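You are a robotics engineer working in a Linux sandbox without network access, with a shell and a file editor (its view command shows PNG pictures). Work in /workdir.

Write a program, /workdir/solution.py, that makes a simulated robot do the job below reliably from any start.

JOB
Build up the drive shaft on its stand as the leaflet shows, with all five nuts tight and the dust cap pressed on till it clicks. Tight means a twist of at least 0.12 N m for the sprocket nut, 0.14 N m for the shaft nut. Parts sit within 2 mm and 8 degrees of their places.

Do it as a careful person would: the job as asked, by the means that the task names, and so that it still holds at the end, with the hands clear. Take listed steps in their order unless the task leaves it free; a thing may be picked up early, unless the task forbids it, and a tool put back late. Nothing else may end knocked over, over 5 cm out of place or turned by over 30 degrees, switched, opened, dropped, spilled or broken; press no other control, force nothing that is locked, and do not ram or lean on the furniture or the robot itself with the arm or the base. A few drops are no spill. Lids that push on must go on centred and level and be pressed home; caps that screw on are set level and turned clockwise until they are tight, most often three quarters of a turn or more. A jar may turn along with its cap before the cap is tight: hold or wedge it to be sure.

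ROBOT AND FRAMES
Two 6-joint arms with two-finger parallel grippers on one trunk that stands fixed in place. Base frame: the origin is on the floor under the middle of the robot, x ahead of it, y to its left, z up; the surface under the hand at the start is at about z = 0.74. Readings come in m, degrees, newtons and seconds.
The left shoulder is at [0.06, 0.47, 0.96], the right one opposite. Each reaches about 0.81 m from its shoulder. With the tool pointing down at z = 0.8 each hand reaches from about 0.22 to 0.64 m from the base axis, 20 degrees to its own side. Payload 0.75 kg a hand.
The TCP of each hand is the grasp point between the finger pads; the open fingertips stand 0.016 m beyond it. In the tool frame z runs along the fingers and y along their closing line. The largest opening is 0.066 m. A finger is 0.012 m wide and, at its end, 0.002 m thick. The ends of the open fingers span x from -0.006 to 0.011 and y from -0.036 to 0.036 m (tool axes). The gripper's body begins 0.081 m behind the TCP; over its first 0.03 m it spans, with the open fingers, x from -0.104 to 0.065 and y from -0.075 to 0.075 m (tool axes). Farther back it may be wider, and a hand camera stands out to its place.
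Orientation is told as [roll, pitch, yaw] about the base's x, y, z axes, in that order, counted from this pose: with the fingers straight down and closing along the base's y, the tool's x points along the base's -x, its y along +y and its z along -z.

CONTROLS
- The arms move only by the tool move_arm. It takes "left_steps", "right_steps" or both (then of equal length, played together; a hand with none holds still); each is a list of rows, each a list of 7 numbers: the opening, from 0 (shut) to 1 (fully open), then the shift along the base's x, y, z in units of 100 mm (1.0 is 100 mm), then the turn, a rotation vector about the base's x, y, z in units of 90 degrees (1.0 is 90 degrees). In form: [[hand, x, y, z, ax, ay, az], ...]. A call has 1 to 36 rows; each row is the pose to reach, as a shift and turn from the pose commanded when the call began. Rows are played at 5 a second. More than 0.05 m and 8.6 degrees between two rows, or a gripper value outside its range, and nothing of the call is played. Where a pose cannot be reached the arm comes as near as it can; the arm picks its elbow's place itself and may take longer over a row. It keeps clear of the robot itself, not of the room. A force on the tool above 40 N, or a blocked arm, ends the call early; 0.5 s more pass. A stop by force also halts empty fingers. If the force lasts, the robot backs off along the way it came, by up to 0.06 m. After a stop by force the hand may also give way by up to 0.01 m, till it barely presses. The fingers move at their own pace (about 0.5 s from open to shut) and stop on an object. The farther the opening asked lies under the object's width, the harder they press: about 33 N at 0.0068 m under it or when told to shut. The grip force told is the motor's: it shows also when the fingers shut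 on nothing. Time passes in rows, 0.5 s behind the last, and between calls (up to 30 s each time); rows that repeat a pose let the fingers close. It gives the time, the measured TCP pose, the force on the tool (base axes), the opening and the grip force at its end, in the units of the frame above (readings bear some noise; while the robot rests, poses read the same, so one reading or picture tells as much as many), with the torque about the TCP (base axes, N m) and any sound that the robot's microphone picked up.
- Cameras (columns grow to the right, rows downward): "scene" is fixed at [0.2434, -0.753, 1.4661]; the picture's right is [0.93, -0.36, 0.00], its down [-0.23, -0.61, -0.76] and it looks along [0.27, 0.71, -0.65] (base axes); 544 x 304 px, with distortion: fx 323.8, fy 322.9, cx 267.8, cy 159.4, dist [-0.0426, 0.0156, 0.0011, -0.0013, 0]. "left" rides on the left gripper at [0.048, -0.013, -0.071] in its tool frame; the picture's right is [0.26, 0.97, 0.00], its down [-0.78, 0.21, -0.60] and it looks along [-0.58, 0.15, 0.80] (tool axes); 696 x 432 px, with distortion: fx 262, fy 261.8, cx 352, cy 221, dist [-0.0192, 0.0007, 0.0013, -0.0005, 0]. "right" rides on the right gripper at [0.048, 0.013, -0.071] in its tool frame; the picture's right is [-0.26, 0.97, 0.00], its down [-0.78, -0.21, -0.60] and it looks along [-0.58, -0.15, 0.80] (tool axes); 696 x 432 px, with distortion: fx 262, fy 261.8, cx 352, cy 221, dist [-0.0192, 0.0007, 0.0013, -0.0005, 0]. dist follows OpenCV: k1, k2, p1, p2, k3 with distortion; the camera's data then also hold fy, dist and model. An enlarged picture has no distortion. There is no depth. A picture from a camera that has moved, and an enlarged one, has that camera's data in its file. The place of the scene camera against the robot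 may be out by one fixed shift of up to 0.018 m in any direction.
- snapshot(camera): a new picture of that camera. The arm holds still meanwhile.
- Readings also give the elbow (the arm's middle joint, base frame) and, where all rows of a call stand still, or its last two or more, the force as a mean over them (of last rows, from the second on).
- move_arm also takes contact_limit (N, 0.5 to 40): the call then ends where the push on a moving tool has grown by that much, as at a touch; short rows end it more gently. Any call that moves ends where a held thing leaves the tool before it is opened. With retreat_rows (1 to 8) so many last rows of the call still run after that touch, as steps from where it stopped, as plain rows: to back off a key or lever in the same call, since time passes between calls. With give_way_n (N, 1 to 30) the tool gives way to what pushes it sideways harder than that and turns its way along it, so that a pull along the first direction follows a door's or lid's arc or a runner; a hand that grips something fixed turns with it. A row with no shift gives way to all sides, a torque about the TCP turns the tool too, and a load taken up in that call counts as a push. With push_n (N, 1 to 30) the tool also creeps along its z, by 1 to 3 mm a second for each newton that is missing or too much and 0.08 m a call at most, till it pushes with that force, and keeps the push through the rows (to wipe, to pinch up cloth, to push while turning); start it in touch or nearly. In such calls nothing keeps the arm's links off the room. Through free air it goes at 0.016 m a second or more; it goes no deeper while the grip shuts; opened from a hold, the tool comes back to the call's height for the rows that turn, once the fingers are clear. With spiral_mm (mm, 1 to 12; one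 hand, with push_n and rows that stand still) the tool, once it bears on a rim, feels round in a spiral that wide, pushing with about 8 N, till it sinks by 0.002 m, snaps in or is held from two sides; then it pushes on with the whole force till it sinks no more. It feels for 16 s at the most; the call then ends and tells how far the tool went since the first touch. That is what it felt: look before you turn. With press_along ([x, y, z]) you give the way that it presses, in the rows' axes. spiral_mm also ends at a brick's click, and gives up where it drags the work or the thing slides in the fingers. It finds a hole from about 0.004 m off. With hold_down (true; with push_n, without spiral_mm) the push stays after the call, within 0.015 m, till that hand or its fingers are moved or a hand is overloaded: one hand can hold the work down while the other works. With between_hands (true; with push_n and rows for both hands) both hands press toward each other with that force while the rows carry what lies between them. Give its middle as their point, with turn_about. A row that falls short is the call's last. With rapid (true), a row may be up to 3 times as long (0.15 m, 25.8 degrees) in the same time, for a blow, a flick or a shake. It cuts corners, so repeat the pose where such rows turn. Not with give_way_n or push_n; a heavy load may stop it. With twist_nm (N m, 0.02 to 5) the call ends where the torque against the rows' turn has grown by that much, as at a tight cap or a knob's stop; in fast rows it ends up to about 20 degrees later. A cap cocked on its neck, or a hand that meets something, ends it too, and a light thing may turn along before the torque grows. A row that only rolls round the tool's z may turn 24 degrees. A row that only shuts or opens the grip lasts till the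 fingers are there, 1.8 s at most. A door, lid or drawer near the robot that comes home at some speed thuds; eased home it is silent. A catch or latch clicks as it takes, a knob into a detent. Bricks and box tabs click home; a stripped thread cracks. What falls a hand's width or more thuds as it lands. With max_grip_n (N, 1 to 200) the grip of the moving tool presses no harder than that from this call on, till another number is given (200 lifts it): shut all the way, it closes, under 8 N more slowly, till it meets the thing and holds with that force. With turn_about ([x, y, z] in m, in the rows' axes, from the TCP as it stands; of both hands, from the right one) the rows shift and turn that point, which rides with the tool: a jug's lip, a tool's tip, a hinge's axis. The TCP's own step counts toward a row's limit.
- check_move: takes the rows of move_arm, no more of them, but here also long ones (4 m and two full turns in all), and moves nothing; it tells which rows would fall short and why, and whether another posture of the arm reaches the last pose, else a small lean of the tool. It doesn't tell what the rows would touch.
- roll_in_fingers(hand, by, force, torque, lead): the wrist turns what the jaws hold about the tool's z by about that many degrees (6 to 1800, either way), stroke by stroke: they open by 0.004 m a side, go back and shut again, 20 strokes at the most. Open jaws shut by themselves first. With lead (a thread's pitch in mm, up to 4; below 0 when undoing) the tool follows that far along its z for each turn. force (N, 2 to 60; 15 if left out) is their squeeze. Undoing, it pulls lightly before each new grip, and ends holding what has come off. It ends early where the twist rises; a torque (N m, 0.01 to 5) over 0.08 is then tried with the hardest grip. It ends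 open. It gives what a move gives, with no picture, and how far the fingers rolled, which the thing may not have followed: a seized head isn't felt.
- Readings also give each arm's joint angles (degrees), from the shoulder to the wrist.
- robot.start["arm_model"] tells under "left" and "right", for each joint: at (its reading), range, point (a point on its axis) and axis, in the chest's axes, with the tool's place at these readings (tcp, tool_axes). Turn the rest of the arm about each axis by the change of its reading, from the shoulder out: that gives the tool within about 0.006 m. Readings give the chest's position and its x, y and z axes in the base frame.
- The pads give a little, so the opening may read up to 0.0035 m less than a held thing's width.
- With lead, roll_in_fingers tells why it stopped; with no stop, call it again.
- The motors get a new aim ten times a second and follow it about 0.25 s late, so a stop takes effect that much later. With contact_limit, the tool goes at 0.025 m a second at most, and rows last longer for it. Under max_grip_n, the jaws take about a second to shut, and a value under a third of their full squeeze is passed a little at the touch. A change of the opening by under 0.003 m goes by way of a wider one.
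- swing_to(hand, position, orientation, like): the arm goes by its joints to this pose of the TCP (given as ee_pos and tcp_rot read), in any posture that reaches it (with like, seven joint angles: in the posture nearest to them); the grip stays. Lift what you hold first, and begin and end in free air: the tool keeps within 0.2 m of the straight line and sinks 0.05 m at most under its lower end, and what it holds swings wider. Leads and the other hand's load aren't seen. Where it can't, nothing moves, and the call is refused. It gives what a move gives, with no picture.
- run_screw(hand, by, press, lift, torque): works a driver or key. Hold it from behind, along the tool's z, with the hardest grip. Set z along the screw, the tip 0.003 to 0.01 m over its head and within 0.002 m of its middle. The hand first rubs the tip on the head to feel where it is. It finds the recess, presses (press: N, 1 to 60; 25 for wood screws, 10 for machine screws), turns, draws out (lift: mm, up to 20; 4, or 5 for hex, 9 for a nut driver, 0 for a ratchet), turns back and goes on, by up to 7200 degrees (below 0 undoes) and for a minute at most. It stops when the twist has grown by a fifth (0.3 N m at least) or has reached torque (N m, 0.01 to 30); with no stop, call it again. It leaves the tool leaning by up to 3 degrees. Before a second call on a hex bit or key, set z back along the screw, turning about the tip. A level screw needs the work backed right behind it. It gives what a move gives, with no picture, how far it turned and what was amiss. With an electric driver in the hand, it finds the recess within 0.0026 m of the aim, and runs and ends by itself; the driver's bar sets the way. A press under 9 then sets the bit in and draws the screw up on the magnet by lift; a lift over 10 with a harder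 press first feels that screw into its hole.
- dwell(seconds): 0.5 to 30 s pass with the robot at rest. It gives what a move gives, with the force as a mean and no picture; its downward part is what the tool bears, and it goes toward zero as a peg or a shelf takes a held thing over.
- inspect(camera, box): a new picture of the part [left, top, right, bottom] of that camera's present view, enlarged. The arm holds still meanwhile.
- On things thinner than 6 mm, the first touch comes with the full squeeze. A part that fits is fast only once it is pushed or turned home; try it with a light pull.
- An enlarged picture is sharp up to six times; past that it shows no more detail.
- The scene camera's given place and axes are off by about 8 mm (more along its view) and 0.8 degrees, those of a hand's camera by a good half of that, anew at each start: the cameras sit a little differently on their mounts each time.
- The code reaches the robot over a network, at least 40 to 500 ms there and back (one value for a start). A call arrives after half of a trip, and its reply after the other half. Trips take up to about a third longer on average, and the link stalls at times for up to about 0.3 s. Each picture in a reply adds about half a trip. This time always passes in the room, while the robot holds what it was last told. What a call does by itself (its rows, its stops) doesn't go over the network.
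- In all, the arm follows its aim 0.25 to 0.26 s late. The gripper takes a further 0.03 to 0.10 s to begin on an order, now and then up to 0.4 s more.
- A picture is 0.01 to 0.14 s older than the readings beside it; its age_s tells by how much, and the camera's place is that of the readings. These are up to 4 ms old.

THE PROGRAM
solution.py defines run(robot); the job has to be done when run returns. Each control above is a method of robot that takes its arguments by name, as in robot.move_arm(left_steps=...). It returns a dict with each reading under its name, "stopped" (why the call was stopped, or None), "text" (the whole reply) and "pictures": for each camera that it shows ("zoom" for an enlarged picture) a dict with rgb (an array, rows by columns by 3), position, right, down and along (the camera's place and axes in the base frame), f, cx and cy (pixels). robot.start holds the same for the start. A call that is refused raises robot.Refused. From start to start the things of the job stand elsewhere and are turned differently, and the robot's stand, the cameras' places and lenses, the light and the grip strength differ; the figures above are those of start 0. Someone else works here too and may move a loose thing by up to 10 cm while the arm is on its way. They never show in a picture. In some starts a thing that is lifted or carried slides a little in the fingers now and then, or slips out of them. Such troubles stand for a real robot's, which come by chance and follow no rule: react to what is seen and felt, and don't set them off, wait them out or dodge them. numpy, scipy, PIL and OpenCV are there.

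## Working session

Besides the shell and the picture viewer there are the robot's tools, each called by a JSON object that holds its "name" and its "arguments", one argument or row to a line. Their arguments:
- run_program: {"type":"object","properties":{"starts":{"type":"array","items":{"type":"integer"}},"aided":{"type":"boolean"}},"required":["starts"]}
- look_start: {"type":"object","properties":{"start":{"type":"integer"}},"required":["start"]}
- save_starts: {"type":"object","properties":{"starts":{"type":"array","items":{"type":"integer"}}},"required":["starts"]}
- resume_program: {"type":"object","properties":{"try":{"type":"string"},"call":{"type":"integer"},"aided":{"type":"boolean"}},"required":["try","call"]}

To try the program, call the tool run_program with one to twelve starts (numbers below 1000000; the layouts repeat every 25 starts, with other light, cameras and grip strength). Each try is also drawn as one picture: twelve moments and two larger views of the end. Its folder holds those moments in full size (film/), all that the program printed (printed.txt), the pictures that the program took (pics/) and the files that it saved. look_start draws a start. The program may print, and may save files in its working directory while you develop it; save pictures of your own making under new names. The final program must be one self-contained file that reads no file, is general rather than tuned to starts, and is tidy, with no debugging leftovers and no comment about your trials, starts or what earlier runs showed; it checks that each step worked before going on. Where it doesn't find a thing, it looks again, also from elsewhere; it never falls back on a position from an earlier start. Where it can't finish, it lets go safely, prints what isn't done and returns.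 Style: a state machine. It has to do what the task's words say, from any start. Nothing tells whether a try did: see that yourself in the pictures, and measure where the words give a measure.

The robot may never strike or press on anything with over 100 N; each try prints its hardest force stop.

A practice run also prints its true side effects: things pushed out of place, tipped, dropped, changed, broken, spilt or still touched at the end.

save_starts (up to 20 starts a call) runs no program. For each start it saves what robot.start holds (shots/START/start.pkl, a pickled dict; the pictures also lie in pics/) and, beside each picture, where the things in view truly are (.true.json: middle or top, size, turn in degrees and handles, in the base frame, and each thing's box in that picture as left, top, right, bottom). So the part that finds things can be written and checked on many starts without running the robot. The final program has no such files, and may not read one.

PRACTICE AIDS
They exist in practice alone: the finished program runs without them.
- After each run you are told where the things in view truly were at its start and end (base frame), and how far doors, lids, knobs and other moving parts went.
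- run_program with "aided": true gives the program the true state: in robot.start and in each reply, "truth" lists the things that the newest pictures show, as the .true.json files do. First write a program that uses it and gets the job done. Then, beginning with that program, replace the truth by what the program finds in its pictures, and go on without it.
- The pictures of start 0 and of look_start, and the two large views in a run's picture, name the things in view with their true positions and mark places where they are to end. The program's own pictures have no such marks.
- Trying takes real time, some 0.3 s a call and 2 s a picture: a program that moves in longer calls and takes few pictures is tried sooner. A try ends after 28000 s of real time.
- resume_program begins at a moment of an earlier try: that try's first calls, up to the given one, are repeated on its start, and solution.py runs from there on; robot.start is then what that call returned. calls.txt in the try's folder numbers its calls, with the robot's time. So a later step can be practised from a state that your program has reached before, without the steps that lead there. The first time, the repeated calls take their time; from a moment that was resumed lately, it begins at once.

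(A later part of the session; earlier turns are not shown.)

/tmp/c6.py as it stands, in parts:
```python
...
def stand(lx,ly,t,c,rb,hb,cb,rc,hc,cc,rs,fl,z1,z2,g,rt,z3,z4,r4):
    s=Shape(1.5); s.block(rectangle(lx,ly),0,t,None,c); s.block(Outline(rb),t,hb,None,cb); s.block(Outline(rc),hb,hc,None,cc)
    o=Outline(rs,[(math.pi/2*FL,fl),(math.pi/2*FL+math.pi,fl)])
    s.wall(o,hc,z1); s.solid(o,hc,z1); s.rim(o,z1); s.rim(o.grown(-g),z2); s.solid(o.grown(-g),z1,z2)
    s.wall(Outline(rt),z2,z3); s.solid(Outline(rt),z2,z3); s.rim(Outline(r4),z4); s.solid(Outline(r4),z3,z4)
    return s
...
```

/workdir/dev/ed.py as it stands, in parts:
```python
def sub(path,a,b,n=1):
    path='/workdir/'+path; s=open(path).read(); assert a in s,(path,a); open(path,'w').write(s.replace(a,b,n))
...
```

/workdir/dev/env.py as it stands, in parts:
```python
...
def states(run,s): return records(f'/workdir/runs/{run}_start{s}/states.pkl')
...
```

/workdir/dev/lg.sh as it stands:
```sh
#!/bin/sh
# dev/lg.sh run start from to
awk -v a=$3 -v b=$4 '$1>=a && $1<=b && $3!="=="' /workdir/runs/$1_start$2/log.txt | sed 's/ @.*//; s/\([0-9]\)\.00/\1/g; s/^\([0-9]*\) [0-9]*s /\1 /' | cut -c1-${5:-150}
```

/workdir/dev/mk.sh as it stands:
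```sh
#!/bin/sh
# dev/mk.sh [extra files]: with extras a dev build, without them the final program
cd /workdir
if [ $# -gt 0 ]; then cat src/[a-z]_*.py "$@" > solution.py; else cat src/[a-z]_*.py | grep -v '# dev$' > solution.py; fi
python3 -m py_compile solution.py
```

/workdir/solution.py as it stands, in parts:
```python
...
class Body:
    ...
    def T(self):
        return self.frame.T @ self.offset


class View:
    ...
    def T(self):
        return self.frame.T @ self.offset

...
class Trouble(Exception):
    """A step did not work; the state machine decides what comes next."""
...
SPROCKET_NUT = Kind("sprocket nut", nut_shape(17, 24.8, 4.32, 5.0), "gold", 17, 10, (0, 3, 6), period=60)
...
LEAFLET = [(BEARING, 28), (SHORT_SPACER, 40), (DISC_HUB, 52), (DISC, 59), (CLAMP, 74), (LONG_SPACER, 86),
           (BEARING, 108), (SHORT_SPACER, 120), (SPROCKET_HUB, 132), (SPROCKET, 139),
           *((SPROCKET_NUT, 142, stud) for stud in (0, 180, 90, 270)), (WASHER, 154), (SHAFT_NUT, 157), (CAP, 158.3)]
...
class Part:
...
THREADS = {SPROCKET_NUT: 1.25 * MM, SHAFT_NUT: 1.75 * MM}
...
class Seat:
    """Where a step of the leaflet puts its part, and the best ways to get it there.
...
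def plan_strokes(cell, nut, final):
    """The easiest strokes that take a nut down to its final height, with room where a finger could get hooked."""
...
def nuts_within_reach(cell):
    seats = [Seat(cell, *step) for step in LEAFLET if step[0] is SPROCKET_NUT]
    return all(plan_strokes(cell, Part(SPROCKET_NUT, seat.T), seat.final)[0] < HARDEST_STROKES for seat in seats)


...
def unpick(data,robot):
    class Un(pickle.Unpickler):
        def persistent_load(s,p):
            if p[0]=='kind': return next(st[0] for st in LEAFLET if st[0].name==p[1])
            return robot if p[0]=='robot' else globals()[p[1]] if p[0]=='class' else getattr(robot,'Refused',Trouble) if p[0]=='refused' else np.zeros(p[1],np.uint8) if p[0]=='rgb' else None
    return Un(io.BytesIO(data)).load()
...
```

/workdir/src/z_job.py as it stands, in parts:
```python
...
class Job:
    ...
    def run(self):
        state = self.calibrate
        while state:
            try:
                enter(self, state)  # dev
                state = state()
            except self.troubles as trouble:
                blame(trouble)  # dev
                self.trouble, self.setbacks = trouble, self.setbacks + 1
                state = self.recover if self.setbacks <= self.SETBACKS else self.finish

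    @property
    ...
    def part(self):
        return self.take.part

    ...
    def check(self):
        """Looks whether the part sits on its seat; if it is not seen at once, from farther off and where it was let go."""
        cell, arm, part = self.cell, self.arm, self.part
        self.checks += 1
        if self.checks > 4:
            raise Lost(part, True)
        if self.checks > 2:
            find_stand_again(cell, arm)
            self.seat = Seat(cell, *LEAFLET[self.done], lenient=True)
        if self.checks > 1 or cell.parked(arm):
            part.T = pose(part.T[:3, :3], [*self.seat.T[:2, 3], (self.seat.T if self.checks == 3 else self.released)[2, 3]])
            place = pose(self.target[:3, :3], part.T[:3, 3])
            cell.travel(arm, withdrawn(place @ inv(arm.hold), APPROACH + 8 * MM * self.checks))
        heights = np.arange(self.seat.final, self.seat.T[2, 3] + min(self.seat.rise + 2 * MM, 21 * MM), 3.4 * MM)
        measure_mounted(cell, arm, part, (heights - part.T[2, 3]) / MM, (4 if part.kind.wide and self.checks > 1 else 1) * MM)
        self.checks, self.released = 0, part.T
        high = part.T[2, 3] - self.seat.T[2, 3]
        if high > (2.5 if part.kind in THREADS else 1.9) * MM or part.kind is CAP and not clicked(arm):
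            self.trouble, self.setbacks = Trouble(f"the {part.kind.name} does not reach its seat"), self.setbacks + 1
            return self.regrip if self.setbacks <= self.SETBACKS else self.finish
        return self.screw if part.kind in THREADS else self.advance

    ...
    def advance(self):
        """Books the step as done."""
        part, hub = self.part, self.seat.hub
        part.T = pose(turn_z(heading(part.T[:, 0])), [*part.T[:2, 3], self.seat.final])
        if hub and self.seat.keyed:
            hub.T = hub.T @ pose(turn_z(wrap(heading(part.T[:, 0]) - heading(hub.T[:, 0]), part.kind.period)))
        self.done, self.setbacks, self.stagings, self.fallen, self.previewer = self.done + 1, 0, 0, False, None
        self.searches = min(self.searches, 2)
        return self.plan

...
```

```bash
cd /workdir; ls runs | tail -3; dev/lg.sh 040 16 60 100 150 | grep -v found | head -40; grep -c found runs/040_start16/log.txt; grep "== search" runs/040_start16/log.txt | cut -c1-60
```

```text
039_start22
039_start23
040_start16
67 shaft 6.43 0.09 45 16.50 [1.3 -0.8 -0.8 -0.1 -0.1 -0.5] [-4.1 3.3 2.5]
68 pull 33.60 [-20.0 21.2 0.3 -0.7 -1.0 -0.1] [20.6 -17.5 -6.4] [0.1 0.0 -0.1] 16.40
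69 pull 44.03 [-28.0 26.9 0.6 -0.6 -1.1 -0.5] [20.2 -17.2 -6.7] [0.1 -0.1 -0.1] 16.40
70 pull 46.62 [-30.3 28.3 0.7 -0.6 -1.1 -0.5] [20.9 -16.5 -6.8] [-0.0 -0.1 -0.0] 16.40
75 stand again 0.48 [2.4 -1.8 -0.0] 3.79
75 plan ball bearing 1.14 left 50 [530.9 336.0 757.0] None
77 seen 0.58 [-0.9 0.3 0.0 0.0 0.0 -0.0] 
78 over [-0.1 0.2 0.6 0.3 0.2 -0.3]
79 down [0.9 -0.6 1.3 -0.0 -0.0 -0.3] [-7.0 0.1 3.1]
80 settled [1.7 -0.8 0.0 -0.1 -0.1 -0.2]
81 closed 38.40 33.20 [1.9 -0.9 0.0 -0.2 0.2 -0.3]
83 hold 0.59 [-0.6 0.1 -0.6 -0.4 1.0 0.5] 38.40 
83 carry 0.39
85 hold 0.56 [0.0 0.0 0.1 -0.0 0.1 0.0] 38.40 
86 stack 0.45 [-0.7 0.5 -0.2] -1.06
87 free [0.9 0.9 0.1 0.3 -0.2 -0.1]
88 free [-0.5 0.4 -1.2 -0.1 0.0 -0.1]
89 lower 0 3.28 8.28 8.36 120.91 [-0.3 0.2] [3.9 -2.0 2.4]
90 lower 0 -5.09 6.50 7.07 113.84 [-0.3 0.4] [-4.0 1.1 1.5]
91 lower 0 -12.16 20 19.73 94.12 [-0.1 0.3] [-0.6 0.4 2.5]
92 lower 0 -31.88 20 19.21 74.91 [0.5 0.6] [0.0 0.6 2.9]
93 lower 0 -51.09 20 17.07 57.84 [-0.2 0.7] [0.7 0.5 2.9]
94 lower 0 -68.16 20 17.42 40.42 [0.0 0.9] [2.2 -0.7 2.4]
95 lower 0 -85.58 20 18.55 21.87 [0.2 1.0] [-7.5 4.4 2.8]
96 lower 0 -104.13 20 17.81 4.06 [0.6 0.5] [-9.1 5.4 2.9]
97 lower 0 -121.94 6.56 4.18 -0.13 [0.7 0.3] [-9.9 6.5 5.2]
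100 mounted 0.56 [0.3 0.3 0.1 -0.0 -0.1 -0.0] 28.10 
100 END real 348 cpu 26
17
34 74s == search 0 real 81 cpu 4 rss 145
```

```bash
cd /workdir; ls runs | sed 's/.*start//' | sort -nu | tr '\n' ' '; echo; python3 - <<'E'
exec(open('/workdir/dev/ed.py').read())
sub('src/z_job.py','''                self.trouble, self.setbacks = trouble, self.setbacks + 1
                state = self.recover if self.setbacks <= self.SETBACKS else self.finish
''','''                state = self.set_back(trouble, self.recover)

    def set_back(self, trouble, remedy):
        """Reports a trouble and names the state that deals with it, unless this step has had too many."""
        self.trouble, self.setbacks = trouble, self.setbacks + 1
        print(f"Step {self.done + 1}: {trouble}.")
        return remedy if self.setbacks <= self.SETBACKS else self.finish
''')
sub('src/z_job.py','''            self.trouble, self.setbacks = Trouble(f"the {part.kind.name} does not reach its seat"), self.setbacks + 1
            return self.regrip if self.setbacks <= self.SETBACKS else self.finish
''','''            return self.set_back(Trouble(f"the {part.kind.name} does not reach its seat"), self.regrip)
''')
sub('src/z_job.py','''        self.done, self.setbacks, self.stagings,''','''        print(f"Step {self.done + 1}: the {part.kind.name} is {'tight' if part.kind in THREADS else 'in its place'}.")
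        self.done, self.setbacks, self.stagings,''')
E
cat > /tmp/c.py <<'E'
exec(open('/workdir/dev/env.py').read())
for s in (12,22,18):
    j=[unpick(r[4],None) for r in states('039',s) if r[1]=='pick'][0]; cell=j.cell
    seat=Seat(cell,*LEAFLET[10]); print(s,cell.stand.T[:2,3]*1e3,nuts_within_reach(cell),round(plan_strokes(cell,Part(SPROCKET_NUT,seat.T),seat.final)[0],1))
E
(OMP_NUM_THREADS=1 timeout 200 python3 dev/mock.py 22 | tail -2; grep -E "TROUBLE|CRASH|END|pull" /tmp/mock22/log.txt | cut -c1-150 | head) & OMP_NUM_THREADS=1 python3 /tmp/c.py; dev/mk.sh; python3 -m pyflakes solution.py 2>&1 | head; grep -nE "\b(note|show|judge|enter|blame)\(" solution.py | grep -v "self.note\|def note\|\.judge(\|def judge" | head; grep -n "\bU\b" solution.py | head -3; wait
```

```text
0 1 3 4 6 7 12 13 14 15 16 17 18 19 20 21 22 23 25 26 27 28 29 30 31 32 33 34 35 36 50 51 52 53 54 55 56 57 58 59 75 76 77 78 79 80 81 82 83 84 85 86 100 101 102 103 104 105 106 107 108 109 110 111 
12 [549.8  56.8] True 5.9
22 [553.4 -38.3] True 6.6
18 [497.8   5.7] True 5.1
python3.13: No module named pyflakes
Step 17: the dust cap is in its place.
The drive shaft is built up, its five nuts are tight and the dust cap has clicked home.
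1078 1779s END real 49 cpu 49
```

{"name": "run_program", "arguments": {
  "starts": [24,37,39,41,47,48,125,127,130,132,133,135]
}}

```text
start 24: the program ran to its end; ended at 2044 s after 1143 calls; force stops 0; side effects: none; picture: runs/041_start24/film.png
truly, at the start (base frame, m): ball bearing middle [0.464, 0.206, 0.757], turned -6.0 degrees; short spacer middle [0.296, 0.017, 0.757], turned -73.0 degrees; red disc hub middle [0.444, 0.289, 0.762], turned 176.0 degrees; brake disc middle [0.58, 0.363, 0.758], turned -20.0 degrees; clamp plate middle [0.646, -0.058, 0.752], turned 5.0 degrees; long spacer middle [0.523, 0.251, 0.762], turned -30.0 degrees; ball bearing middle [0.396, 0.407, 0.746], turned 8.0 degrees; short spacer middle [0.372, 0.039, 0.757], turned 78.0 degrees; blue sprocket hub middle [0.611, -0.178, 0.762], turned 69.0 degrees; chain sprocket middle [0.546, -0.361, 0.757], turned -140.0 degrees; shaft washer middle [0.34, -0.159, 0.76], turned -99.0 degrees; sprocket nut middle [0.264, -0.127, 0.749], turned -174.0 degrees; sprocket nut middle [0.291, -0.211, 0.763], turned -59.0 degrees; sprocket nut middle [0.267, -0.257, 0.748], turned 91.0 degrees; shaft nut middle [0.4, -0.125, 0.756], turned -61.0 degrees; dust cap middle [0.469, -0.103, 0.762], turned -39.0 degrees
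truly, at the end (base frame, m): ball bearing middle [0.5, 0.011, 0.785], turned -56.0 degrees; short spacer middle [0.5, 0.011, 0.877], turned -14.0 degrees; red disc hub middle [0.5, 0.011, 0.814], turned -89.0 degrees; brake disc middle [0.5, 0.011, 0.817], turned -89.0 degrees; clamp plate middle [0.5, 0.011, 0.831], turned 26.0 degrees; ball bearing middle [0.5, 0.011, 0.865], turned -101.0 degrees; short spacer middle [0.5, 0.011, 0.797], turned 99.0 degrees; blue sprocket hub middle [0.5, 0.011, 0.894], turned 88.0 degrees; chain sprocket middle [0.5, 0.011, 0.897], turned -3.0 degrees; shaft washer middle [0.5, 0.012, 0.907], turned -66.0 degrees; sprocket nut middle [0.498, -0.027, 0.905], turned -160.0 degrees; sprocket nut middle [0.462, 0.013, 0.905], turned -96.0 degrees; sprocket nut middle [0.538, 0.01, 0.905], turned 17.0 degrees; sprocket nut middle [0.501, 0.049, 0.905], turned 153.0 degrees; dust cap middle [0.5, 0.012, 0.92], turned -74.0 degrees
Step 1: the ball bearing is in its place.
Step 2: the fingers do not get down beside the short spacer.
Step 2: the short spacer is in its place.
Step 3: the red disc hub is in its place.
Step 4: the brake disc is in its place.
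Step 5: the clamp plate is in its place.
Step 6: the long spacer is in its place.
Step 7: the ball bearing is in its place.
Step 8: the short spacer is in its place.
Step 9: the blue sprocket hub is in its place.
Step 10: the chain sprocket is in its place.
Step 11: the sprocket nut is tight.
Step 12: the sprocket nut is tight.
Step 13: the sprocket nut is tight.
Step 14: the sprocket nut is tight.
Step 15: the shaft washer is in its place.
Step 16: the shaft nut is tight.
Step 17: the dust cap is in its place.
The drive shaft is built up, its five nuts are tight and the dust cap has clicked home.

start 37: the program ran to its end; ended at 2046 s after 1242 calls; force stops 0; side effects: none; picture: runs/041_start37/film.png
truly, at the start (base frame, m): ball bearing middle [0.689, 0.207, 0.753], turned -109.0 degrees; short spacer middle [0.517, 0.169, 0.757], turned -178.0 degrees; red disc hub middle [0.595, 0.211, 0.762], turned -66.0 degrees; brake disc middle [0.67, 0.346, 0.758], turned 82.0 degrees; clamp plate middle [0.473, 0.362, 0.757], turned 47.0 degrees; long spacer middle [0.315, 0.246, 0.751], turned 140.0 degrees; ball bearing middle [0.399, 0.078, 0.757], turned 178.0 degrees; short spacer middle [0.356, 0.313, 0.757], turned -122.0 degrees; blue sprocket hub middle [0.566, -0.086, 0.762], turned -98.0 degrees; chain sprocket middle [0.559, -0.314, 0.756], turned 180.0 degrees; shaft washer middle [0.39, -0.109, 0.76], turned -99.0 degrees; sprocket nut middle [0.318, -0.225, 0.749], turned -178.0 degrees; sprocket nut middle [0.443, -0.089, 0.763], turned 102.0 degrees; sprocket nut middle [0.636, -0.201, 0.763], turned -22.0 degrees; sprocket nut middle [0.447, -0.32, 0.752], turned 130.0 degrees; shaft nut middle [0.446, -0.141,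 0.756], turned -6.0 degrees
truly, at the end (base frame, m): ball bearing middle [0.55, 0.062, 0.865], turned -165.0 degrees; short spacer middle [0.549, 0.062, 0.797], turned -159.0 degrees; red disc hub middle [0.549, 0.063, 0.814], turned -92.0 degrees; brake disc middle [0.549, 0.063, 0.817], turned -2.0 degrees; clamp plate middle [0.55, 0.062, 0.831], turned 124.0 degrees; long spacer middle [0.55, 0.062, 0.848], turned -159.0 degrees; ball bearing middle [0.549, 0.062, 0.785], turned 72.0 degrees; short spacer middle [0.549, 0.062, 0.877], turned -81.0 degrees; blue sprocket hub middle [0.549, 0.063, 0.894], turned -93.0 degrees; chain sprocket middle [0.549, 0.062, 0.897], turned -93.0 degrees; shaft washer middle [0.55, 0.062, 0.907], turned -51.0 degrees; sprocket nut middle [0.547, 0.025, 0.905], turned 108.0 degrees; sprocket nut middle [0.587, 0.061, 0.905], turned 107.0 degrees; sprocket nut middle [0.511, 0.065, 0.905], turned -39.0 degrees; sprocket nut middle [0.551, 0.101, 0.905], turned 166.0 degrees; dust cap middle [0.549, 0.062, 0.921], turned 180.0 degrees
Step 1: the ball bearing is in its place.
Step 2: the short spacer is in its place.
Step 3: the left arm was stopped: stopped in row 8 (left hand): the held thing left the tool; the commanded pose is now the measured one.
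Step 3: the red disc hub is not where it was.
Step 3: the red disc hub is in its place.
Step 4: the brake disc is in its place.
Step 5: the clamp plate is in its place.
Step 6: the long spacer is in its place.
Step 7: the ball bearing is in its place.
Step 8: the short spacer is in its place.
Step 9: the fingers do not get down beside the blue sprocket hub.
Step 9: the blue sprocket hub is in its place.
Step 10: the chain sprocket is in its place.
Step 11: a finger has caught beside the sprocket nut.
Step 11: the sprocket nut is tight.
Step 12: the sprocket nut is tight.
Step 13: the sprocket nut is tight.
Step 14: the sprocket nut is tight.
Step 15: the shaft washer is in its place.
Step 16: the shaft nut is tight.
Step 17: the dust cap is in its place.
The drive shaft is built up, its five nuts are tight and the dust cap has clicked home.

start 39: the program ran to its end; ended at 1007 s after 600 calls; force stops 0; side effects: none; picture: runs/041_start39/film.png
truly, at the start (base frame, m): short spacer middle [0.283, -0.119, 0.753], turned -123.0 degrees; red disc hub middle [0.568, -0.149, 0.762], turned -150.0 degrees; brake disc middle [0.524, 0.324, 0.758], turned 19.0 degrees; clamp plate middle [0.421, 0.184, 0.757], turned -90.0 degrees; long spacer middle [0.352, 0.284, 0.762], turned 154.0 degrees; ball bearing middle [0.341, 0.035, 0.757], turned 173.0 degrees; short spacer middle [0.645, 0.269, 0.752], turned 85.0 degrees; blue sprocket hub middle [0.301, -0.313, 0.762], turned -177.0 degrees; chain sprocket middle [0.572, -0.365, 0.756], turned 88.0 degrees; shaft washer middle [0.34, -0.159, 0.76], turned -99.0 degrees; sprocket nut middle [0.342, -0.067, 0.763], turned -135.0 degrees; sprocket nut middle [0.616, 0.074, 0.763], turned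 129.0 degrees; sprocket nut middle [0.648, -0.138, 0.752], turned 113.0 degrees; sprocket nut middle [0.426, -0.375, 0.752], turned 164.0 degrees; shaft nut middle [0.384, -0.047, 0.756], turned -59.0 degrees; dust cap middle [0.303, 0.183, 0.762], turned 169.0 degrees
truly, at the end (base frame, m): ball bearing middle [0.5, 0.011, 0.865], turned 14.0 degrees; short spacer middle [0.5, 0.011, 0.797], turned 128.0 degrees; red disc hub middle [0.5, 0.012, 0.814], turned -90.0 degrees; brake disc middle [0.5, 0.012, 0.817], turned -90.0 degrees; clamp plate middle [0.5, 0.011, 0.831], turned 147.0 degrees; long spacer middle [0.5, 0.011, 0.848], turned 94.0 degrees; ball bearing middle [0.5, 0.011, 0.785], turned 137.0 degrees; short spacer middle [0.645, 0.269, 0.752], turned 85.0 degrees; blue sprocket hub middle [0.301, -0.313, 0.762], turned -177.0 degrees; chain sprocket middle [0.572, -0.365, 0.756], turned 88.0 degrees; shaft washer middle [0.34, -0.159, 0.76], turned -99.0 degrees; sprocket nut middle [0.342, -0.067, 0.763], turned -135.0 degrees; sprocket nut middle [0.616, 0.074, 0.763], turned 129.0 degrees; sprocket nut middle [0.648, -0.138, 0.752], turned 113.0 degrees; sprocket nut middle [0.426, -0.375, 0.752], turned 164.0 degrees; shaft nut middle [0.384, -0.047, 0.756], turned -59.0 degrees
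Step 1: the ball bearing is in its place.
Step 2: the short spacer is in its place.
Step 3: the red disc hub is in its place.
Step 4: the brake disc is in its place.
Step 5: the clamp plate is in its place.
Step 6: the long spacer is in its place.
Step 7: the ball bearing is in its place.
Step 8: the fingers have missed the short spacer.
Step 8: the short spacer is not where it was.
Stopped, as the short spacer is not found. Not done: short spacer, blue sprocket hub, chain sprocket, sprocket nut, sprocket nut, sprocket nut, sprocket nut, shaft washer, shaft nut, dust cap.

start 41: the program ran to its end; ended at 2087 s after 1183 calls; force stops 0; side effects: none; picture: runs/041_start41/film.png
truly, at the start (base frame, m): ball bearing middle [0.486, 0.008, 0.757], turned -76.0 degrees; short spacer middle [0.375, -0.012, 0.752], turned -91.0 degrees; red disc hub middle [0.406, 0.247, 0.762], turned -60.0 degrees; brake disc middle [0.673, 0.295, 0.758], turned 86.0 degrees; clamp plate middle [0.444, 0.096, 0.757], turned 86.0 degrees; long spacer middle [0.436, 0.354, 0.762], turned -31.0 degrees; ball bearing middle [0.527, 0.338, 0.757], turned -122.0 degrees; short spacer middle [0.537, 0.236, 0.757], turned -123.0 degrees; blue sprocket hub middle [0.65, -0.144, 0.762], turned -71.0 degrees; chain sprocket middle [0.595, -0.394, 0.754], turned -65.0 degrees; shaft washer middle [0.44, -0.159, 0.76], turned -99.0 degrees; sprocket nut middle [0.471, -0.359, 0.752], turned -121.0 degrees; sprocket nut middle [0.435, -0.06, 0.763], turned 142.0 degrees; sprocket nut middle [0.656, -0.251, 0.763], turned 124.0 degrees; sprocket nut middle [0.403, -0.261, 0.763], turned 43.0 degrees; shaft nut middle [0.396, -0.304, 0.756], turned -127.0 degrees
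truly, at the end (base frame, m): ball bearing middle [0.548, -0.003, 0.865], turned -111.0 degrees; short spacer middle [0.548, -0.003, 0.877], turned 67.0 degrees; red disc hub middle [0.548, -0.003, 0.814], turned -122.0 degrees; brake disc middle [0.548, -0.003, 0.817], turned 58.0 degrees; clamp plate middle [0.548, -0.003, 0.831], turned 106.0 degrees; long spacer middle [0.548, -0.003, 0.848], turned -122.0 degrees; ball bearing middle [0.548, -0.003, 0.785], turned -35.0 degrees; blue sprocket hub middle [0.548, -0.003, 0.894], turned -126.0 degrees; chain sprocket middle [0.548, -0.003, 0.897], turned 54.0 degrees; shaft washer middle [0.548, -0.002, 0.907], turned -41.0 degrees; sprocket nut middle [0.526, -0.034, 0.905], turned -173.0 degrees; sprocket nut middle [0.517, 0.019, 0.905], turned 107.0 degrees; sprocket nut middle [0.579, -0.025, 0.905], turned -159.0 degrees; sprocket nut middle [0.57, 0.028, 0.905], turned 138.0 degrees; dust cap middle [0.548, -0.003, 0.921], turned 47.0 degrees
Step 1: the ball bearing is in its place.
Step 2: the short spacer is in its place.
Step 3: the red disc hub is in its place.
Step 4: the brake disc is in its place.
Step 5: the clamp plate is in its place.
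Step 6: the long spacer is in its place.
Step 7: the ball bearing is not where it was.
Step 7: the ball bearing is in its place.
Step 8: the short spacer is in its place.
Step 9: the blue sprocket hub is in its place.
Step 10: the chain sprocket is in its place.
Step 11: the sprocket nut is tight.
Step 12: the sprocket nut is tight.
Step 13: the sprocket nut is tight.
Step 14: the sprocket nut is tight.
Step 15: the shaft washer is in its place.
Step 16: the right arm was stopped: stopped in row 3 (right hand): the held thing left the tool; the commanded pose is now the measured one.
Step 16: the shaft nut is tight.
Step 17: the dust cap is in its place.
The drive shaft is built up, its five nuts are tight and the dust cap has clicked home.

start 47: the program ran to its end; ended at 2059 s after 1258 calls; force stops 0; side effects: none; picture: runs/041_start47/film.png
truly, at the start (base frame, m): ball bearing middle [0.39, 0.329, 0.754], turned -126.0 degrees; short spacer middle [0.387, -0.028, 0.757], turned 153.0 degrees; red disc hub middle [0.678, 0.095, 0.762], turned 115.0 degrees; brake disc middle [0.665, 0.29, 0.758], turned -33.0 degrees; clamp plate middle [0.448, -0.01, 0.757], turned -91.0 degrees; long spacer middle [0.599, 0.069, 0.762], turned -166.0 degrees; ball bearing middle [0.399, 0.172, 0.757], turned -105.0 degrees; short spacer middle [0.427, -0.082, 0.757], turned -64.0 degrees; blue sprocket hub middle [0.6, -0.194, 0.762], turned -71.0 degrees; chain sprocket middle [0.592, -0.421, 0.755], turned -93.0 degrees; shaft washer middle [0.39, -0.209, 0.76], turned -99.0 degrees; sprocket nut middle [0.313, 0.071, 0.749], turned -177.0 degrees; sprocket nut middle [0.314, -0.32, 0.752], turned 50.0 degrees; sprocket nut middle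 [0.698, -0.237, 0.752], turned 174.0 degrees; sprocket nut middle [0.442, -0.235, 0.763], turned 126.0 degrees; shaft nut middle [0.483, -0.289, 0.756], turned 66.0 degrees
truly, at the end (base frame, m): ball bearing middle [0.55, -0.038, 0.865], turned -126.0 degrees; short spacer middle [0.549, -0.038, 0.797], turned -149.0 degrees; red disc hub middle [0.55, -0.038, 0.814], turned 91.0 degrees; brake disc middle [0.55, -0.039, 0.817], turned 1.0 degrees; clamp plate middle [0.55, -0.038, 0.831], turned -32.0 degrees; long spacer middle [0.55, -0.038, 0.848], turned -146.0 degrees; ball bearing middle [0.55, -0.039, 0.785], turned 164.0 degrees; short spacer middle [0.55, -0.038, 0.877], turned -22.0 degrees; blue sprocket hub middle [0.549, -0.038, 0.894], turned -93.0 degrees; chain sprocket middle [0.549, -0.038, 0.897], turned -3.0 degrees; shaft washer middle [0.549, -0.038, 0.906], turned -42.0 degrees; sprocket nut middle [0.547, -0.076, 0.905], turned 9.0 degrees; sprocket nut middle [0.551, 0.0, 0.905], turned -42.0 degrees; sprocket nut middle [0.511, -0.036, 0.905], turned -161.0 degrees; sprocket nut middle [0.587, -0.04, 0.905], turned 82.0 degrees; shaft nut middle [0.549, -0.038, 0.912], turned 13.0 degrees
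Step 1: the ball bearing is not where it was.
Step 1: the ball bearing is in its place.
Step 2: the short spacer is in its place.
Step 3: the red disc hub is in its place.
Step 4: the brake disc is in its place.
Step 5: the clamp plate is in its place.
Step 6: the long spacer is in its place.
Step 7: the ball bearing is in its place.
Step 8: the short spacer is in its place.
Step 9: the blue sprocket hub is in its place.
Step 10: the chain sprocket is in its place.
Step 11: the sprocket nut is tight.
Step 12: the sprocket nut is tight.
Step 13: the sprocket nut is tight.
Step 14: the sprocket nut is tight.
Step 15: the shaft washer is in its place.
Step 16: the shaft nut is tight.
Step 17: the dust cap does not click.
Step 17: the dust cap is not seen in the fingers.
Step 17: the dust cap is not seen in the fingers.
Step 17: the dust cap is in its place.
The drive shaft is built up, its five nuts are tight and the dust cap has clicked home.

start 48: the program ran to its end; ended at 1626 s after 920 calls; force stops 3, the hardest at 40 N; side effects: none; picture: runs/041_start48/film.png
truly, at the start (base frame, m): ball bearing middle [0.313, 0.398, 0.757], turned 49.0 degrees; short spacer middle [0.268, -0.015, 0.746], turned 58.0 degrees; red disc hub middle [0.593, 0.264, 0.762], turned 97.0 degrees; brake disc middle [0.611, 0.45, 0.758], turned -44.0 degrees; clamp plate middle [0.38, 0.261, 0.757], turned -46.0 degrees; long spacer middle [0.291, 0.22, 0.762], turned -118.0 degrees; ball bearing middle [0.646, 0.17, 0.752], turned 179.0 degrees; short spacer middle [0.503, 0.337, 0.757], turned 102.0 degrees; blue sprocket hub middle [0.635, 0.008, 0.761], turned 73.0 degrees; chain sprocket middle [0.514, -0.275, 0.755], turned 178.0 degrees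; shaft washer middle [0.34, -0.059, 0.76], turned -99.0 degrees; sprocket nut middle [0.451, -0.076, 0.763], turned -6.0 degrees; sprocket nut middle [0.492, -0.02, 0.763], turned -6.0 degrees; sprocket nut middle [0.405, 0.139, 0.763], turned 78.0 degrees; sprocket nut middle [0.559, -0.107, 0.763], turned 161.0 degrees; shaft nut middle [0.343, 0.071, 0.756], turned -155.0 degrees
truly, at the end (base frame, m): ball bearing middle [0.5, 0.111, 0.865], turned -67.0 degrees; short spacer middle [0.499, 0.111, 0.877], turned 166.0 degrees; red disc hub middle [0.5, 0.112, 0.814], turned 89.0 degrees; brake disc middle [0.499, 0.112, 0.817], turned -91.0 degrees; clamp plate middle [0.5, 0.111, 0.831], turned -107.0 degrees; long spacer middle [0.5, 0.111, 0.848], turned 8.0 degrees; ball bearing middle [0.5, 0.111, 0.785], turned -141.0 degrees; short spacer middle [0.5, 0.111, 0.797], turned 66.0 degrees; blue sprocket hub middle [0.5, 0.111, 0.894], turned 86.0 degrees; chain sprocket middle [0.499, 0.111, 0.897], turned 176.0 degrees; shaft washer middle [0.5, 0.111, 0.906], turned -46.0 degrees; sprocket nut middle [0.537, 0.109, 0.905], turned -8.0 degrees; sprocket nut middle [0.502, 0.149, 0.905], turned -99.0 degrees; sprocket nut middle [0.462, 0.114, 0.905], turned 37.0 degrees; sprocket nut middle [0.497, 0.073, 0.905], turned 135.0 degrees; shaft nut middle [0.5, 0.111, 0.912], turned -134.0 degrees
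Step 1: the ball bearing is in its place.
Step 2: the short spacer is in its place.
Step 3: the left arm was stopped: stopped in row 5 (left hand): the force on the tool passed its limit at 40 N (the readings are from after the stop); the commanded pose is now the measured one.
Step 3: the left arm was stopped: stopped in row 6 (left hand): the force on the tool passed its limit at 40 N (the readings are from after the stop); the commanded pose is now the measured one.
Step 3: the left arm was stopped: stopped in row 7 (left hand): the force on the tool passed its limit at 40 N (the readings are from after the stop); the commanded pose is now the measured one.
Step 3: the red disc hub is in its place.
Step 4: the brake disc is in its place.
Step 5: the clamp plate is in its place.
Step 6: the long spacer is in its place.
Step 7: the ball bearing is in its place.
Step 8: the short spacer is in its place.
Step 9: the blue sprocket hub is in its place.
Step 10: the chain sprocket is in its place.
Step 11: the sprocket nut is tight.
Step 12: the sprocket nut is tight.
Step 13: the sprocket nut is tight.
Step 14: the sprocket nut is tight.
Step 15: the shaft washer is in its place.
Step 16: the shaft nut is tight.
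Step 17: the dust cap is in its place.
The drive shaft is built up, its five nuts are tight and the dust cap has clicked home.

start 125: the program ran to its end; ended at 2402 s after 1171 calls; force stops 0; side effects: none; picture: runs/041_start125/film.png
truly, at the start (base frame, m): ball bearing middle [0.277, 0.015, 0.752], turned 47.0 degrees; short spacer middle [0.377, 0.263, 0.757], turned -17.0 degrees; red disc hub middle [0.377, -0.018, 0.762], turned 9.0 degrees; brake disc middle [0.543, 0.387, 0.756], turned 122.0 degrees; clamp plate middle [0.635, 0.153, 0.755], turned -107.0 degrees; long spacer middle [0.393, 0.385, 0.756], turned 50.0 degrees; ball bearing middle [0.285, 0.303, 0.755], turned -113.0 degrees; short spacer middle [0.434, 0.325, 0.757], turned 99.0 degrees; blue sprocket hub middle [0.55, -0.144, 0.762], turned -71.0 degrees; chain sprocket middle [0.629, -0.291, 0.758], turned 164.0 degrees; shaft washer middle [0.34, -0.159, 0.76], turned -99.0 degrees; sprocket nut middle [0.277, -0.254, 0.752], turned -132.0 degrees; sprocket nut middle [0.295, 0.082, 0.763], turned 171.0 degrees; sprocket nut middle [0.507, -0.248, 0.763], turned 159.0 degrees; sprocket nut middle [0.413, -0.396, 0.752], turned -13.0 degrees; shaft nut middle [0.386, 0.086, 0.756], turned 10.0 degrees
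truly, at the end (base frame, m): ball bearing middle [0.502, 0.01, 0.785], turned 123.0 degrees; short spacer middle [0.502, 0.01, 0.877], turned 23.0 degrees; red disc hub middle [0.502, 0.01, 0.814], turned 92.0 degrees; brake disc middle [0.502, 0.01, 0.817], turned -88.0 degrees; clamp plate middle [0.502, 0.01, 0.831], turned -148.0 degrees; long spacer middle [0.502, 0.01, 0.848], turned -105.0 degrees; ball bearing middle [0.502, 0.01, 0.865], turned 23.0 degrees; short spacer middle [0.502, 0.01, 0.797], turned 118.0 degrees; blue sprocket hub middle [0.502, 0.01, 0.894], turned -94.0 degrees; chain sprocket middle [0.502, 0.01, 0.897], turned 176.0 degrees; shaft washer middle [0.502, 0.011, 0.907], turned 43.0 degrees; sprocket nut middle [0.499, -0.028, 0.905], turned 124.0 degrees; sprocket nut middle [0.464, 0.012, 0.905], turned 139.0 degrees; sprocket nut middle [0.54, 0.008, 0.905], turned -111.0 degrees; sprocket nut middle [0.504, 0.048, 0.905], turned 136.0 degrees; shaft nut middle [0.502, 0.01, 0.913], turned 50.0 degrees
Step 1: the ball bearing sticks on its way down.
Step 1: the ball bearing sticks on its way down.
Step 1: the ball bearing is in its place.
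Step 2: the short spacer is in its place.
Step 3: the red disc hub is in its place.
Step 4: the brake disc sticks on its way down.
Step 4: the brake disc sticks on its way down.
Step 4: the brake disc sticks on its way down.
Step 4: the brake disc is in its place.
Step 5: the fingers do not get down beside the clamp plate.
Step 5: the clamp plate is in its place.
Step 6: the long spacer is in its place.
Step 7: the ball bearing is in its place.
Step 8: the short spacer is in its place.
Step 9: the blue sprocket hub is in its place.
Step 10: the chain sprocket is in its place.
Step 11: the sprocket nut is tight.
Step 12: the sprocket nut is tight.
Step 13: the sprocket nut is tight.
Step 14: the sprocket nut is tight.
Step 15: the shaft washer is in its place.
Step 16: the shaft nut is tight.
Step 17: the dust cap is in its place.
The drive shaft is built up, its five nuts are tight and the dust cap has clicked home.

start 127: the program ran to its end; ended at 1873 s after 1008 calls; force stops 0; side effects: none; picture: runs/041_start127/film.png
truly, at the start (base frame, m): ball bearing middle [0.281, 0.154, 0.753], turned -143.0 degrees; short spacer middle [0.611, 0.065, 0.757], turned 123.0 degrees; red disc hub middle [0.59, 0.148, 0.762], turned 83.0 degrees; brake disc middle [0.547, 0.379, 0.757], turned 125.0 degrees; clamp plate middle [0.332, 0.284, 0.757], turned -93.0 degrees; long spacer middle [0.297, 0.343, 0.762], turned 65.0 degrees; ball bearing middle [0.374, 0.417, 0.746], turned 141.0 degrees; short spacer middle [0.268, -0.098, 0.746], turned 169.0 degrees; blue sprocket hub middle [0.44, -0.404, 0.751], turned 92.0 degrees; chain sprocket middle [0.614, -0.33, 0.758], turned -3.0 degrees; shaft washer middle [0.34, -0.159, 0.76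], turned -99.0 degrees; sprocket nut middle [0.356, 0.168, 0.763], turned 82.0 degrees; sprocket nut middle [0.493, -0.302, 0.763], turned 141.0 degrees; sprocket nut middle [0.423, -0.314, 0.763], turned 128.0 degrees; sprocket nut middle [0.321, -0.327, 0.763], turned -95.0 degrees; shaft nut middle [0.592, -0.234, 0.756], turned -105.0 degrees
truly, at the end (base frame, m): ball bearing middle [0.5, 0.011, 0.785], turned 174.0 degrees; short spacer middle [0.499, 0.011, 0.797], turned 95.0 degrees; red disc hub middle [0.499, 0.011, 0.814], turned 92.0 degrees; brake disc middle [0.499, 0.011, 0.817], turned 2.0 degrees; clamp plate middle [0.5, 0.011, 0.831], turned 9.0 degrees; long spacer middle [0.5, 0.011, 0.848], turned 117.0 degrees; ball bearing middle [0.5, 0.011, 0.865], turned 174.0 degrees; short spacer middle [0.5, 0.011, 0.877], turned 68.0 degrees; blue sprocket hub middle [0.499, 0.011, 0.894], turned 87.0 degrees; chain sprocket middle [0.5, 0.01, 0.897], turned -2.0 degrees; shaft washer middle [0.5, 0.011, 0.907], turned -96.0 degrees; sprocket nut middle [0.537, 0.009, 0.905], turned 73.0 degrees; sprocket nut middle [0.461, 0.012, 0.905], turned 79.0 degrees; sprocket nut middle [0.501, 0.049, 0.905], turned 75.0 degrees; sprocket nut middle [0.498, -0.027, 0.905], turned -173.0 degrees; dust cap middle [0.499, 0.011, 0.921], turned -17.0 degrees
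Step 1: the ball bearing is in its place.
Step 2: the short spacer is in its place.
Step 3: the red disc hub is in its place.
Step 4: the brake disc is in its place.
Step 5: the clamp plate is in its place.
Step 6: the long spacer is in its place.
Step 7: the ball bearing is in its place.
Step 8: the short spacer is in its place.
Step 9: the blue sprocket hub is in its place.
Step 10: the chain sprocket is in its place.
Step 11: the sprocket nut is tight.
Step 12: the sprocket nut is tight.
Step 13: the sprocket nut is tight.
Step 14: the sprocket nut is tight.
Step 15: the shaft washer is in its place.
Step 16: the shaft nut is tight.
Step 17: the dust cap does not click.
Step 17: the dust cap is not seen in the fingers.
Step 17: the dust cap is not seen in the fingers.
Step 17: the dust cap is in its place.
The drive shaft is built up, its five nuts are tight and the dust cap has clicked home.

start 130: the program ran to its end; ended at 1918 s after 1077 calls; force stops 0; side effects: none; picture: runs/041_start130/film.png
truly, at the start (base frame, m): ball bearing middle [0.274, 0.183, 0.752], turned 79.0 degrees; short spacer middle [0.394, 0.369, 0.757], turned -158.0 degrees; red disc hub middle [0.638, 0.035, 0.76], turned -67.0 degrees; brake disc middle [0.562, 0.317, 0.758], turned 157.0 degrees; clamp plate middle [0.379, 0.075, 0.757], turned 26.0 degrees; long spacer middle [0.366, 0.159, 0.762], turned 150.0 degrees; ball bearing middle [0.312, 0.292, 0.757], turned -159.0 degrees; short spacer middle [0.478, 0.172, 0.757], turned 85.0 degrees; blue sprocket hub middle [0.55, -0.144, 0.762], turned -71.0 degrees; chain sprocket middle [0.599, -0.313, 0.758], turned -166.0 degrees; shaft washer middle [0.34, -0.159, 0.76], turned -99.0 degrees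; sprocket nut middle [0.298, -0.022, 0.763], turned 148.0 degrees; sprocket nut middle [0.654, -0.078, 0.749], turned 174.0 degrees; sprocket nut middle [0.342, -0.373, 0.752], turned -84.0 degrees; sprocket nut middle [0.436, -0.226, 0.763], turned -178.0 degrees; shaft nut middle [0.394, -0.281, 0.756], turned -172.0 degrees
truly, at the end (base frame, m): ball bearing middle [0.5, 0.012, 0.785], turned -121.0 degrees; short spacer middle [0.5, 0.012, 0.877], turned 94.0 degrees; red disc hub middle [0.5, 0.012, 0.814], turned -88.0 degrees; brake disc middle [0.5, 0.012, 0.817], turned -179.0 degrees; clamp plate middle [0.5, 0.012, 0.831], turned 82.0 degrees; long spacer middle [0.5, 0.012, 0.848], turned 149.0 degrees; ball bearing middle [0.5, 0.012, 0.865], turned -111.0 degrees; short spacer middle [0.5, 0.012, 0.797], turned 145.0 degrees; blue sprocket hub middle [0.5, 0.012, 0.894], turned -94.0 degrees; chain sprocket middle [0.5, 0.012, 0.897], turned 176.0 degrees; shaft washer middle [0.5, 0.012, 0.906], turned 156.0 degrees; sprocket nut middle [0.538, 0.009, 0.905], turned -141.0 degrees; sprocket nut middle [0.497, -0.026, 0.905], turned -102.0 degrees; sprocket nut middle [0.502, 0.05, 0.905], turned -165.0 degrees; sprocket nut middle [0.462, 0.014, 0.905], turned 141.0 degrees; dust cap middle [0.5, 0.012, 0.921], turned 162.0 degrees
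Step 1: the ball bearing is in its place.
Step 2: the short spacer is in its place.
Step 3: the red disc hub is in its place.
Step 4: the brake disc is in its place.
Step 5: the clamp plate is in its place.
Step 6: the long spacer is in its place.
Step 7: the ball bearing is in its place.
Step 8: the short spacer is in its place.
Step 9: the blue sprocket hub is in its place.
Step 10: the chain sprocket is in its place.
Step 11: the sprocket nut is tight.
Step 12: the sprocket nut is tight.
Step 13: the sprocket nut is tight.
Step 14: the sprocket nut is tight.
Step 15: the shaft washer is in its place.
Step 16: the shaft nut is tight.
Step 17: the dust cap is in its place.
The drive shaft is built up, its five nuts are tight and the dust cap has clicked home.

start 132: the program ran to its end; ended at 1919 s after 1095 calls; force stops 0; side effects: none; picture: runs/041_start132/film.png
truly, at the start (base frame, m): ball bearing middle [0.328, 0.249, 0.753], turned -162.0 degrees; short spacer middle [0.316, 0.089, 0.746], turned -57.0 degrees; red disc hub middle [0.404, 0.376, 0.762], turned -116.0 degrees; brake disc middle [0.669, 0.394, 0.758], turned -92.0 degrees; clamp plate middle [0.461, 0.278, 0.757], turned -140.0 degrees; long spacer middle [0.71, 0.238, 0.752], turned 82.0 degrees; ball bearing middle [0.572, 0.41, 0.757], turned 97.0 degrees; short spacer middle [0.398, 0.202, 0.757], turned -44.0 degrees; blue sprocket hub middle [0.6, -0.094, 0.762], turned -71.0 degrees; chain sprocket middle [0.535, -0.341, 0.754], turned -159.0 degrees; shaft washer middle [0.39, -0.109, 0.76], turned -99.0 degrees; sprocket nut middle [0.348, -0.212, 0.763], turned 8.0 degrees; sprocket nut middle [0.324, -0.092, 0.752], turned -127.0 degrees;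 sprocket nut middle [0.464, -0.002, 0.763], turned 166.0 degrees; sprocket nut middle [0.5, -0.039, 0.763], turned 66.0 degrees; shaft nut middle [0.349, -0.019, 0.756], turned -80.0 degrees
truly, at the end (base frame, m): ball bearing middle [0.55, 0.062, 0.865], turned -36.0 degrees; short spacer middle [0.55, 0.062, 0.877], turned 44.0 degrees; red disc hub middle [0.55, 0.062, 0.814], turned -91.0 degrees; brake disc middle [0.549, 0.063, 0.817], turned 179.0 degrees; clamp plate middle [0.55, 0.062, 0.831], turned -117.0 degrees; long spacer middle [0.55, 0.062, 0.848], turned 152.0 degrees; ball bearing middle [0.55, 0.062, 0.785], turned 57.0 degrees; short spacer middle [0.55, 0.062, 0.797], turned -15.0 degrees; blue sprocket hub middle [0.55, 0.062, 0.894], turned -94.0 degrees; chain sprocket middle [0.55, 0.063, 0.897], turned -4.0 degrees; shaft washer middle [0.55, 0.062, 0.906], turned -32.0 degrees; sprocket nut middle [0.547, 0.024, 0.905], turned 74.0 degrees; sprocket nut middle [0.512, 0.065, 0.905], turned -130.0 degrees; sprocket nut middle [0.588, 0.06, 0.905], turned 104.0 degrees; sprocket nut middle [0.552, 0.1, 0.905], turned 87.0 degrees; shaft nut middle [0.55, 0.062, 0.912], turned -25.0 degrees
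Step 1: the ball bearing is in its place.
Step 2: the short spacer is in its place.
Step 3: the red disc hub is in its place.
Step 4: the brake disc has struck the shaft.
Step 4: the brake disc is in its place.
Step 5: the clamp plate is in its place.
Step 6: the long spacer is in its place.
Step 7: the ball bearing is in its place.
Step 8: the short spacer is in its place.
Step 9: the blue sprocket hub is in its place.
Step 10: the chain sprocket is not where it was.
Step 10: the left arm was stopped: stopped in row 11 (left hand): the held thing left the tool; the commanded pose is now the measured one.
Step 10: the chain sprocket is in its place.
Step 11: the sprocket nut is tight.
Step 12: the sprocket nut is tight.
Step 13: the sprocket nut is tight.
Step 14: the sprocket nut is tight.
Step 15: the shaft washer is in its place.
Step 16: the shaft nut is tight.
Step 17: the dust cap is in its place.
The drive shaft is built up, its five nuts are tight and the dust cap has clicked home.

start 133: the program ran to its end; ended at 1958 s after 1124 calls; force stops 0; side effects: none; picture: runs/041_start133/film.png
truly, at the start (base frame, m): ball bearing middle [0.322, 0.235, 0.752], turned -99.0 degrees; short spacer middle [0.42, 0.013, 0.757], turned -162.0 degrees; red disc hub middle [0.673, 0.264, 0.762], turned -174.0 degrees; brake disc middle [0.625, 0.446, 0.758], turned 112.0 degrees; clamp plate middle [0.479, 0.418, 0.757], turned 75.0 degrees; long spacer middle [0.397, 0.485, 0.756], turned 113.0 degrees; ball bearing middle [0.405, 0.398, 0.757], turned -95.0 degrees; short spacer middle [0.644, 0.148, 0.757], turned 55.0 degrees; blue sprocket hub middle [0.6, -0.044, 0.762], turned -71.0 degrees; chain sprocket middle [0.561,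 -0.239, 0.758], turned 110.0 degrees; shaft washer middle [0.39, -0.059, 0.76], turned -99.0 degrees; sprocket nut middle [0.572, 0.247, 0.763], turned 22.0 degrees; sprocket nut middle [0.322, 0.0, 0.752], turned -172.0 degrees; sprocket nut middle [0.417, 0.083, 0.763], turned -102.0 degrees; sprocket nut middle [0.409, -0.203, 0.763], turned -126.0 degrees; shaft nut middle [0.465, 0.151, 0.756], turned -17.0 degrees
truly, at the end (base frame, m): ball bearing middle [0.55, 0.112, 0.785], turned -18.0 degrees; short spacer middle [0.549, 0.112, 0.797], turned -143.0 degrees; brake disc middle [0.55, 0.112, 0.817], turned 2.0 degrees; clamp plate middle [0.55, 0.112, 0.831], turned 82.0 degrees; long spacer middle [0.55, 0.112, 0.848], turned -53.0 degrees; ball bearing middle [0.55, 0.112, 0.865], turned -68.0 degrees; short spacer middle [0.55, 0.112, 0.877], turned 33.0 degrees; blue sprocket hub middle [0.55, 0.112, 0.894], turned -92.0 degrees; chain sprocket middle [0.55, 0.112, 0.897], turned 178.0 degrees; shaft washer middle [0.55, 0.112, 0.906], turned -43.0 degrees; sprocket nut middle [0.588, 0.111, 0.905], turned 44.0 degrees; sprocket nut middle [0.512, 0.113, 0.905], turned -124.0 degrees; sprocket nut middle [0.551, 0.15, 0.905], turned -125.0 degrees; sprocket nut middle [0.549, 0.074, 0.905], turned -39.0 degrees; shaft nut middle [0.55, 0.112, 0.913], turned 3.0 degrees; dust cap middle [0.55, 0.112, 0.921], turned -4.0 degrees
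Step 1: the ball bearing is in its place.
Step 2: the short spacer is in its place.
Step 3: the red disc hub is in its place.
Step 4: the brake disc is in its place.
Step 5: the clamp plate is in its place.
Step 6: the long spacer is in its place.
Step 7: the ball bearing is in its place.
Step 8: the short spacer is in its place.
Step 9: the blue sprocket hub is in its place.
Step 10: the chain sprocket is in its place.
Step 11: the sprocket nut is tight.
Step 12: the sprocket nut is tight.
Step 13: the sprocket nut is tight.
Step 14: the sprocket nut is tight.
Step 15: the shaft washer is in its place.
Step 16: the shaft nut is tight.
Step 17: the dust cap is in its place.
The drive shaft is built up, its five nuts are tight and the dust cap has clicked home.

start 135: the program ran to its end; ended at 102 s after 110 calls; force stops 0; side effects: none; picture: runs/041_start135/film.png
truly, at the start (base frame, m): ball bearing middle [0.296, 0.258, 0.757], turned 98.0 degrees; short spacer middle [0.326, 0.311, 0.757], turned 13.0 degrees; red disc hub middle [0.54, 0.238, 0.762], turned -126.0 degrees; brake disc middle [0.551, 0.39, 0.756], turned -174.0 degrees; clamp plate middle [0.443, 0.209, 0.757], turned 151.0 degrees; long spacer middle [0.261, 0.076, 0.752], turned 97.0 degrees; ball bearing middle [0.391, 0.293, 0.757], turned -139.0 degrees; short spacer middle [0.429, 0.368, 0.757], turned 81.0 degrees; blue sprocket hub middle [0.314, -0.348, 0.762], turned 56.0 degrees; chain sprocket middle [0.613, -0.326, 0.758], turned -118.0 degrees; shaft washer middle [0.34, -0.159, 0.76], turned -99.0 degrees; sprocket nut middle [0.297, -0.073, 0.763], turned 124.0 degrees; sprocket nut middle [0.302, -0.03, 0.763], turned 91.0 degrees; sprocket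 nut middle [0.408, -0.091, 0.763], turned -93.0 degrees; sprocket nut middle [0.36, -0.103, 0.763], turned 151.0 degrees; shaft nut middle [0.415, -0.393, 0.745], turned 161.0 degrees
truly, at the end (base frame, m): ball bearing middle [0.296, 0.258, 0.757], turned 98.0 degrees; short spacer middle [0.326, 0.311, 0.757], turned 13.0 degrees; red disc hub middle [0.54, 0.238, 0.762], turned -126.0 degrees; brake disc middle [0.551, 0.39, 0.756], turned -174.0 degrees; clamp plate middle [0.443, 0.209, 0.757], turned 151.0 degrees; long spacer middle [0.261, 0.076, 0.752], turned 97.0 degrees; ball bearing middle [0.391, 0.293, 0.757], turned -139.0 degrees; short spacer middle [0.429, 0.368, 0.757], turned 81.0 degrees; blue sprocket hub middle [0.314, -0.348, 0.762], turned 56.0 degrees; chain sprocket middle [0.613, -0.326, 0.758], turned -118.0 degrees; shaft washer middle [0.34, -0.159, 0.76], turned -99.0 degrees; sprocket nut middle [0.297, -0.073, 0.763], turned 124.0 degrees; sprocket nut middle [0.302, -0.03, 0.763], turned 91.0 degrees; sprocket nut middle [0.408, -0.091, 0.763], turned -93.0 degrees; sprocket nut middle [0.36, -0.103, 0.763], turned 151.0 degrees; shaft nut middle [0.415, -0.393, 0.745], turned 161.0 degrees
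Step 1: the left camera does not find the stand.
Step 1: the left camera does not find the stand.
Step 1: the left camera does not find the stand.
Step 1: the left camera does not find the stand.
Step 1: the left camera does not find the stand.
Step 1: the left camera does not find the stand.
Step 1: the left camera does not find the stand.
Step 1: the left camera does not find the stand.
Step 1: the left camera does not find the stand.
Step 1: the left camera does not find the stand.
Step 1: the left camera does not find the stand.
Step 1: the left camera does not find the stand.
Step 1: the left camera does not find the stand.
Step 1: the left camera does not find the stand.
Step 1: the left camera does not find the stand.
Step 1: the left camera does not find the stand.
Step 1: the left camera does not find the stand.
Stopped, as the left camera does not find the stand. Not done: ball bearing, short spacer, red disc hub, brake disc, clamp plate, long spacer, ball bearing, short spacer, blue sprocket hub, chain sprocket, sprocket nut, sprocket nut, sprocket nut, sprocket nut, shaft washer, shaft nut, dust cap.
```

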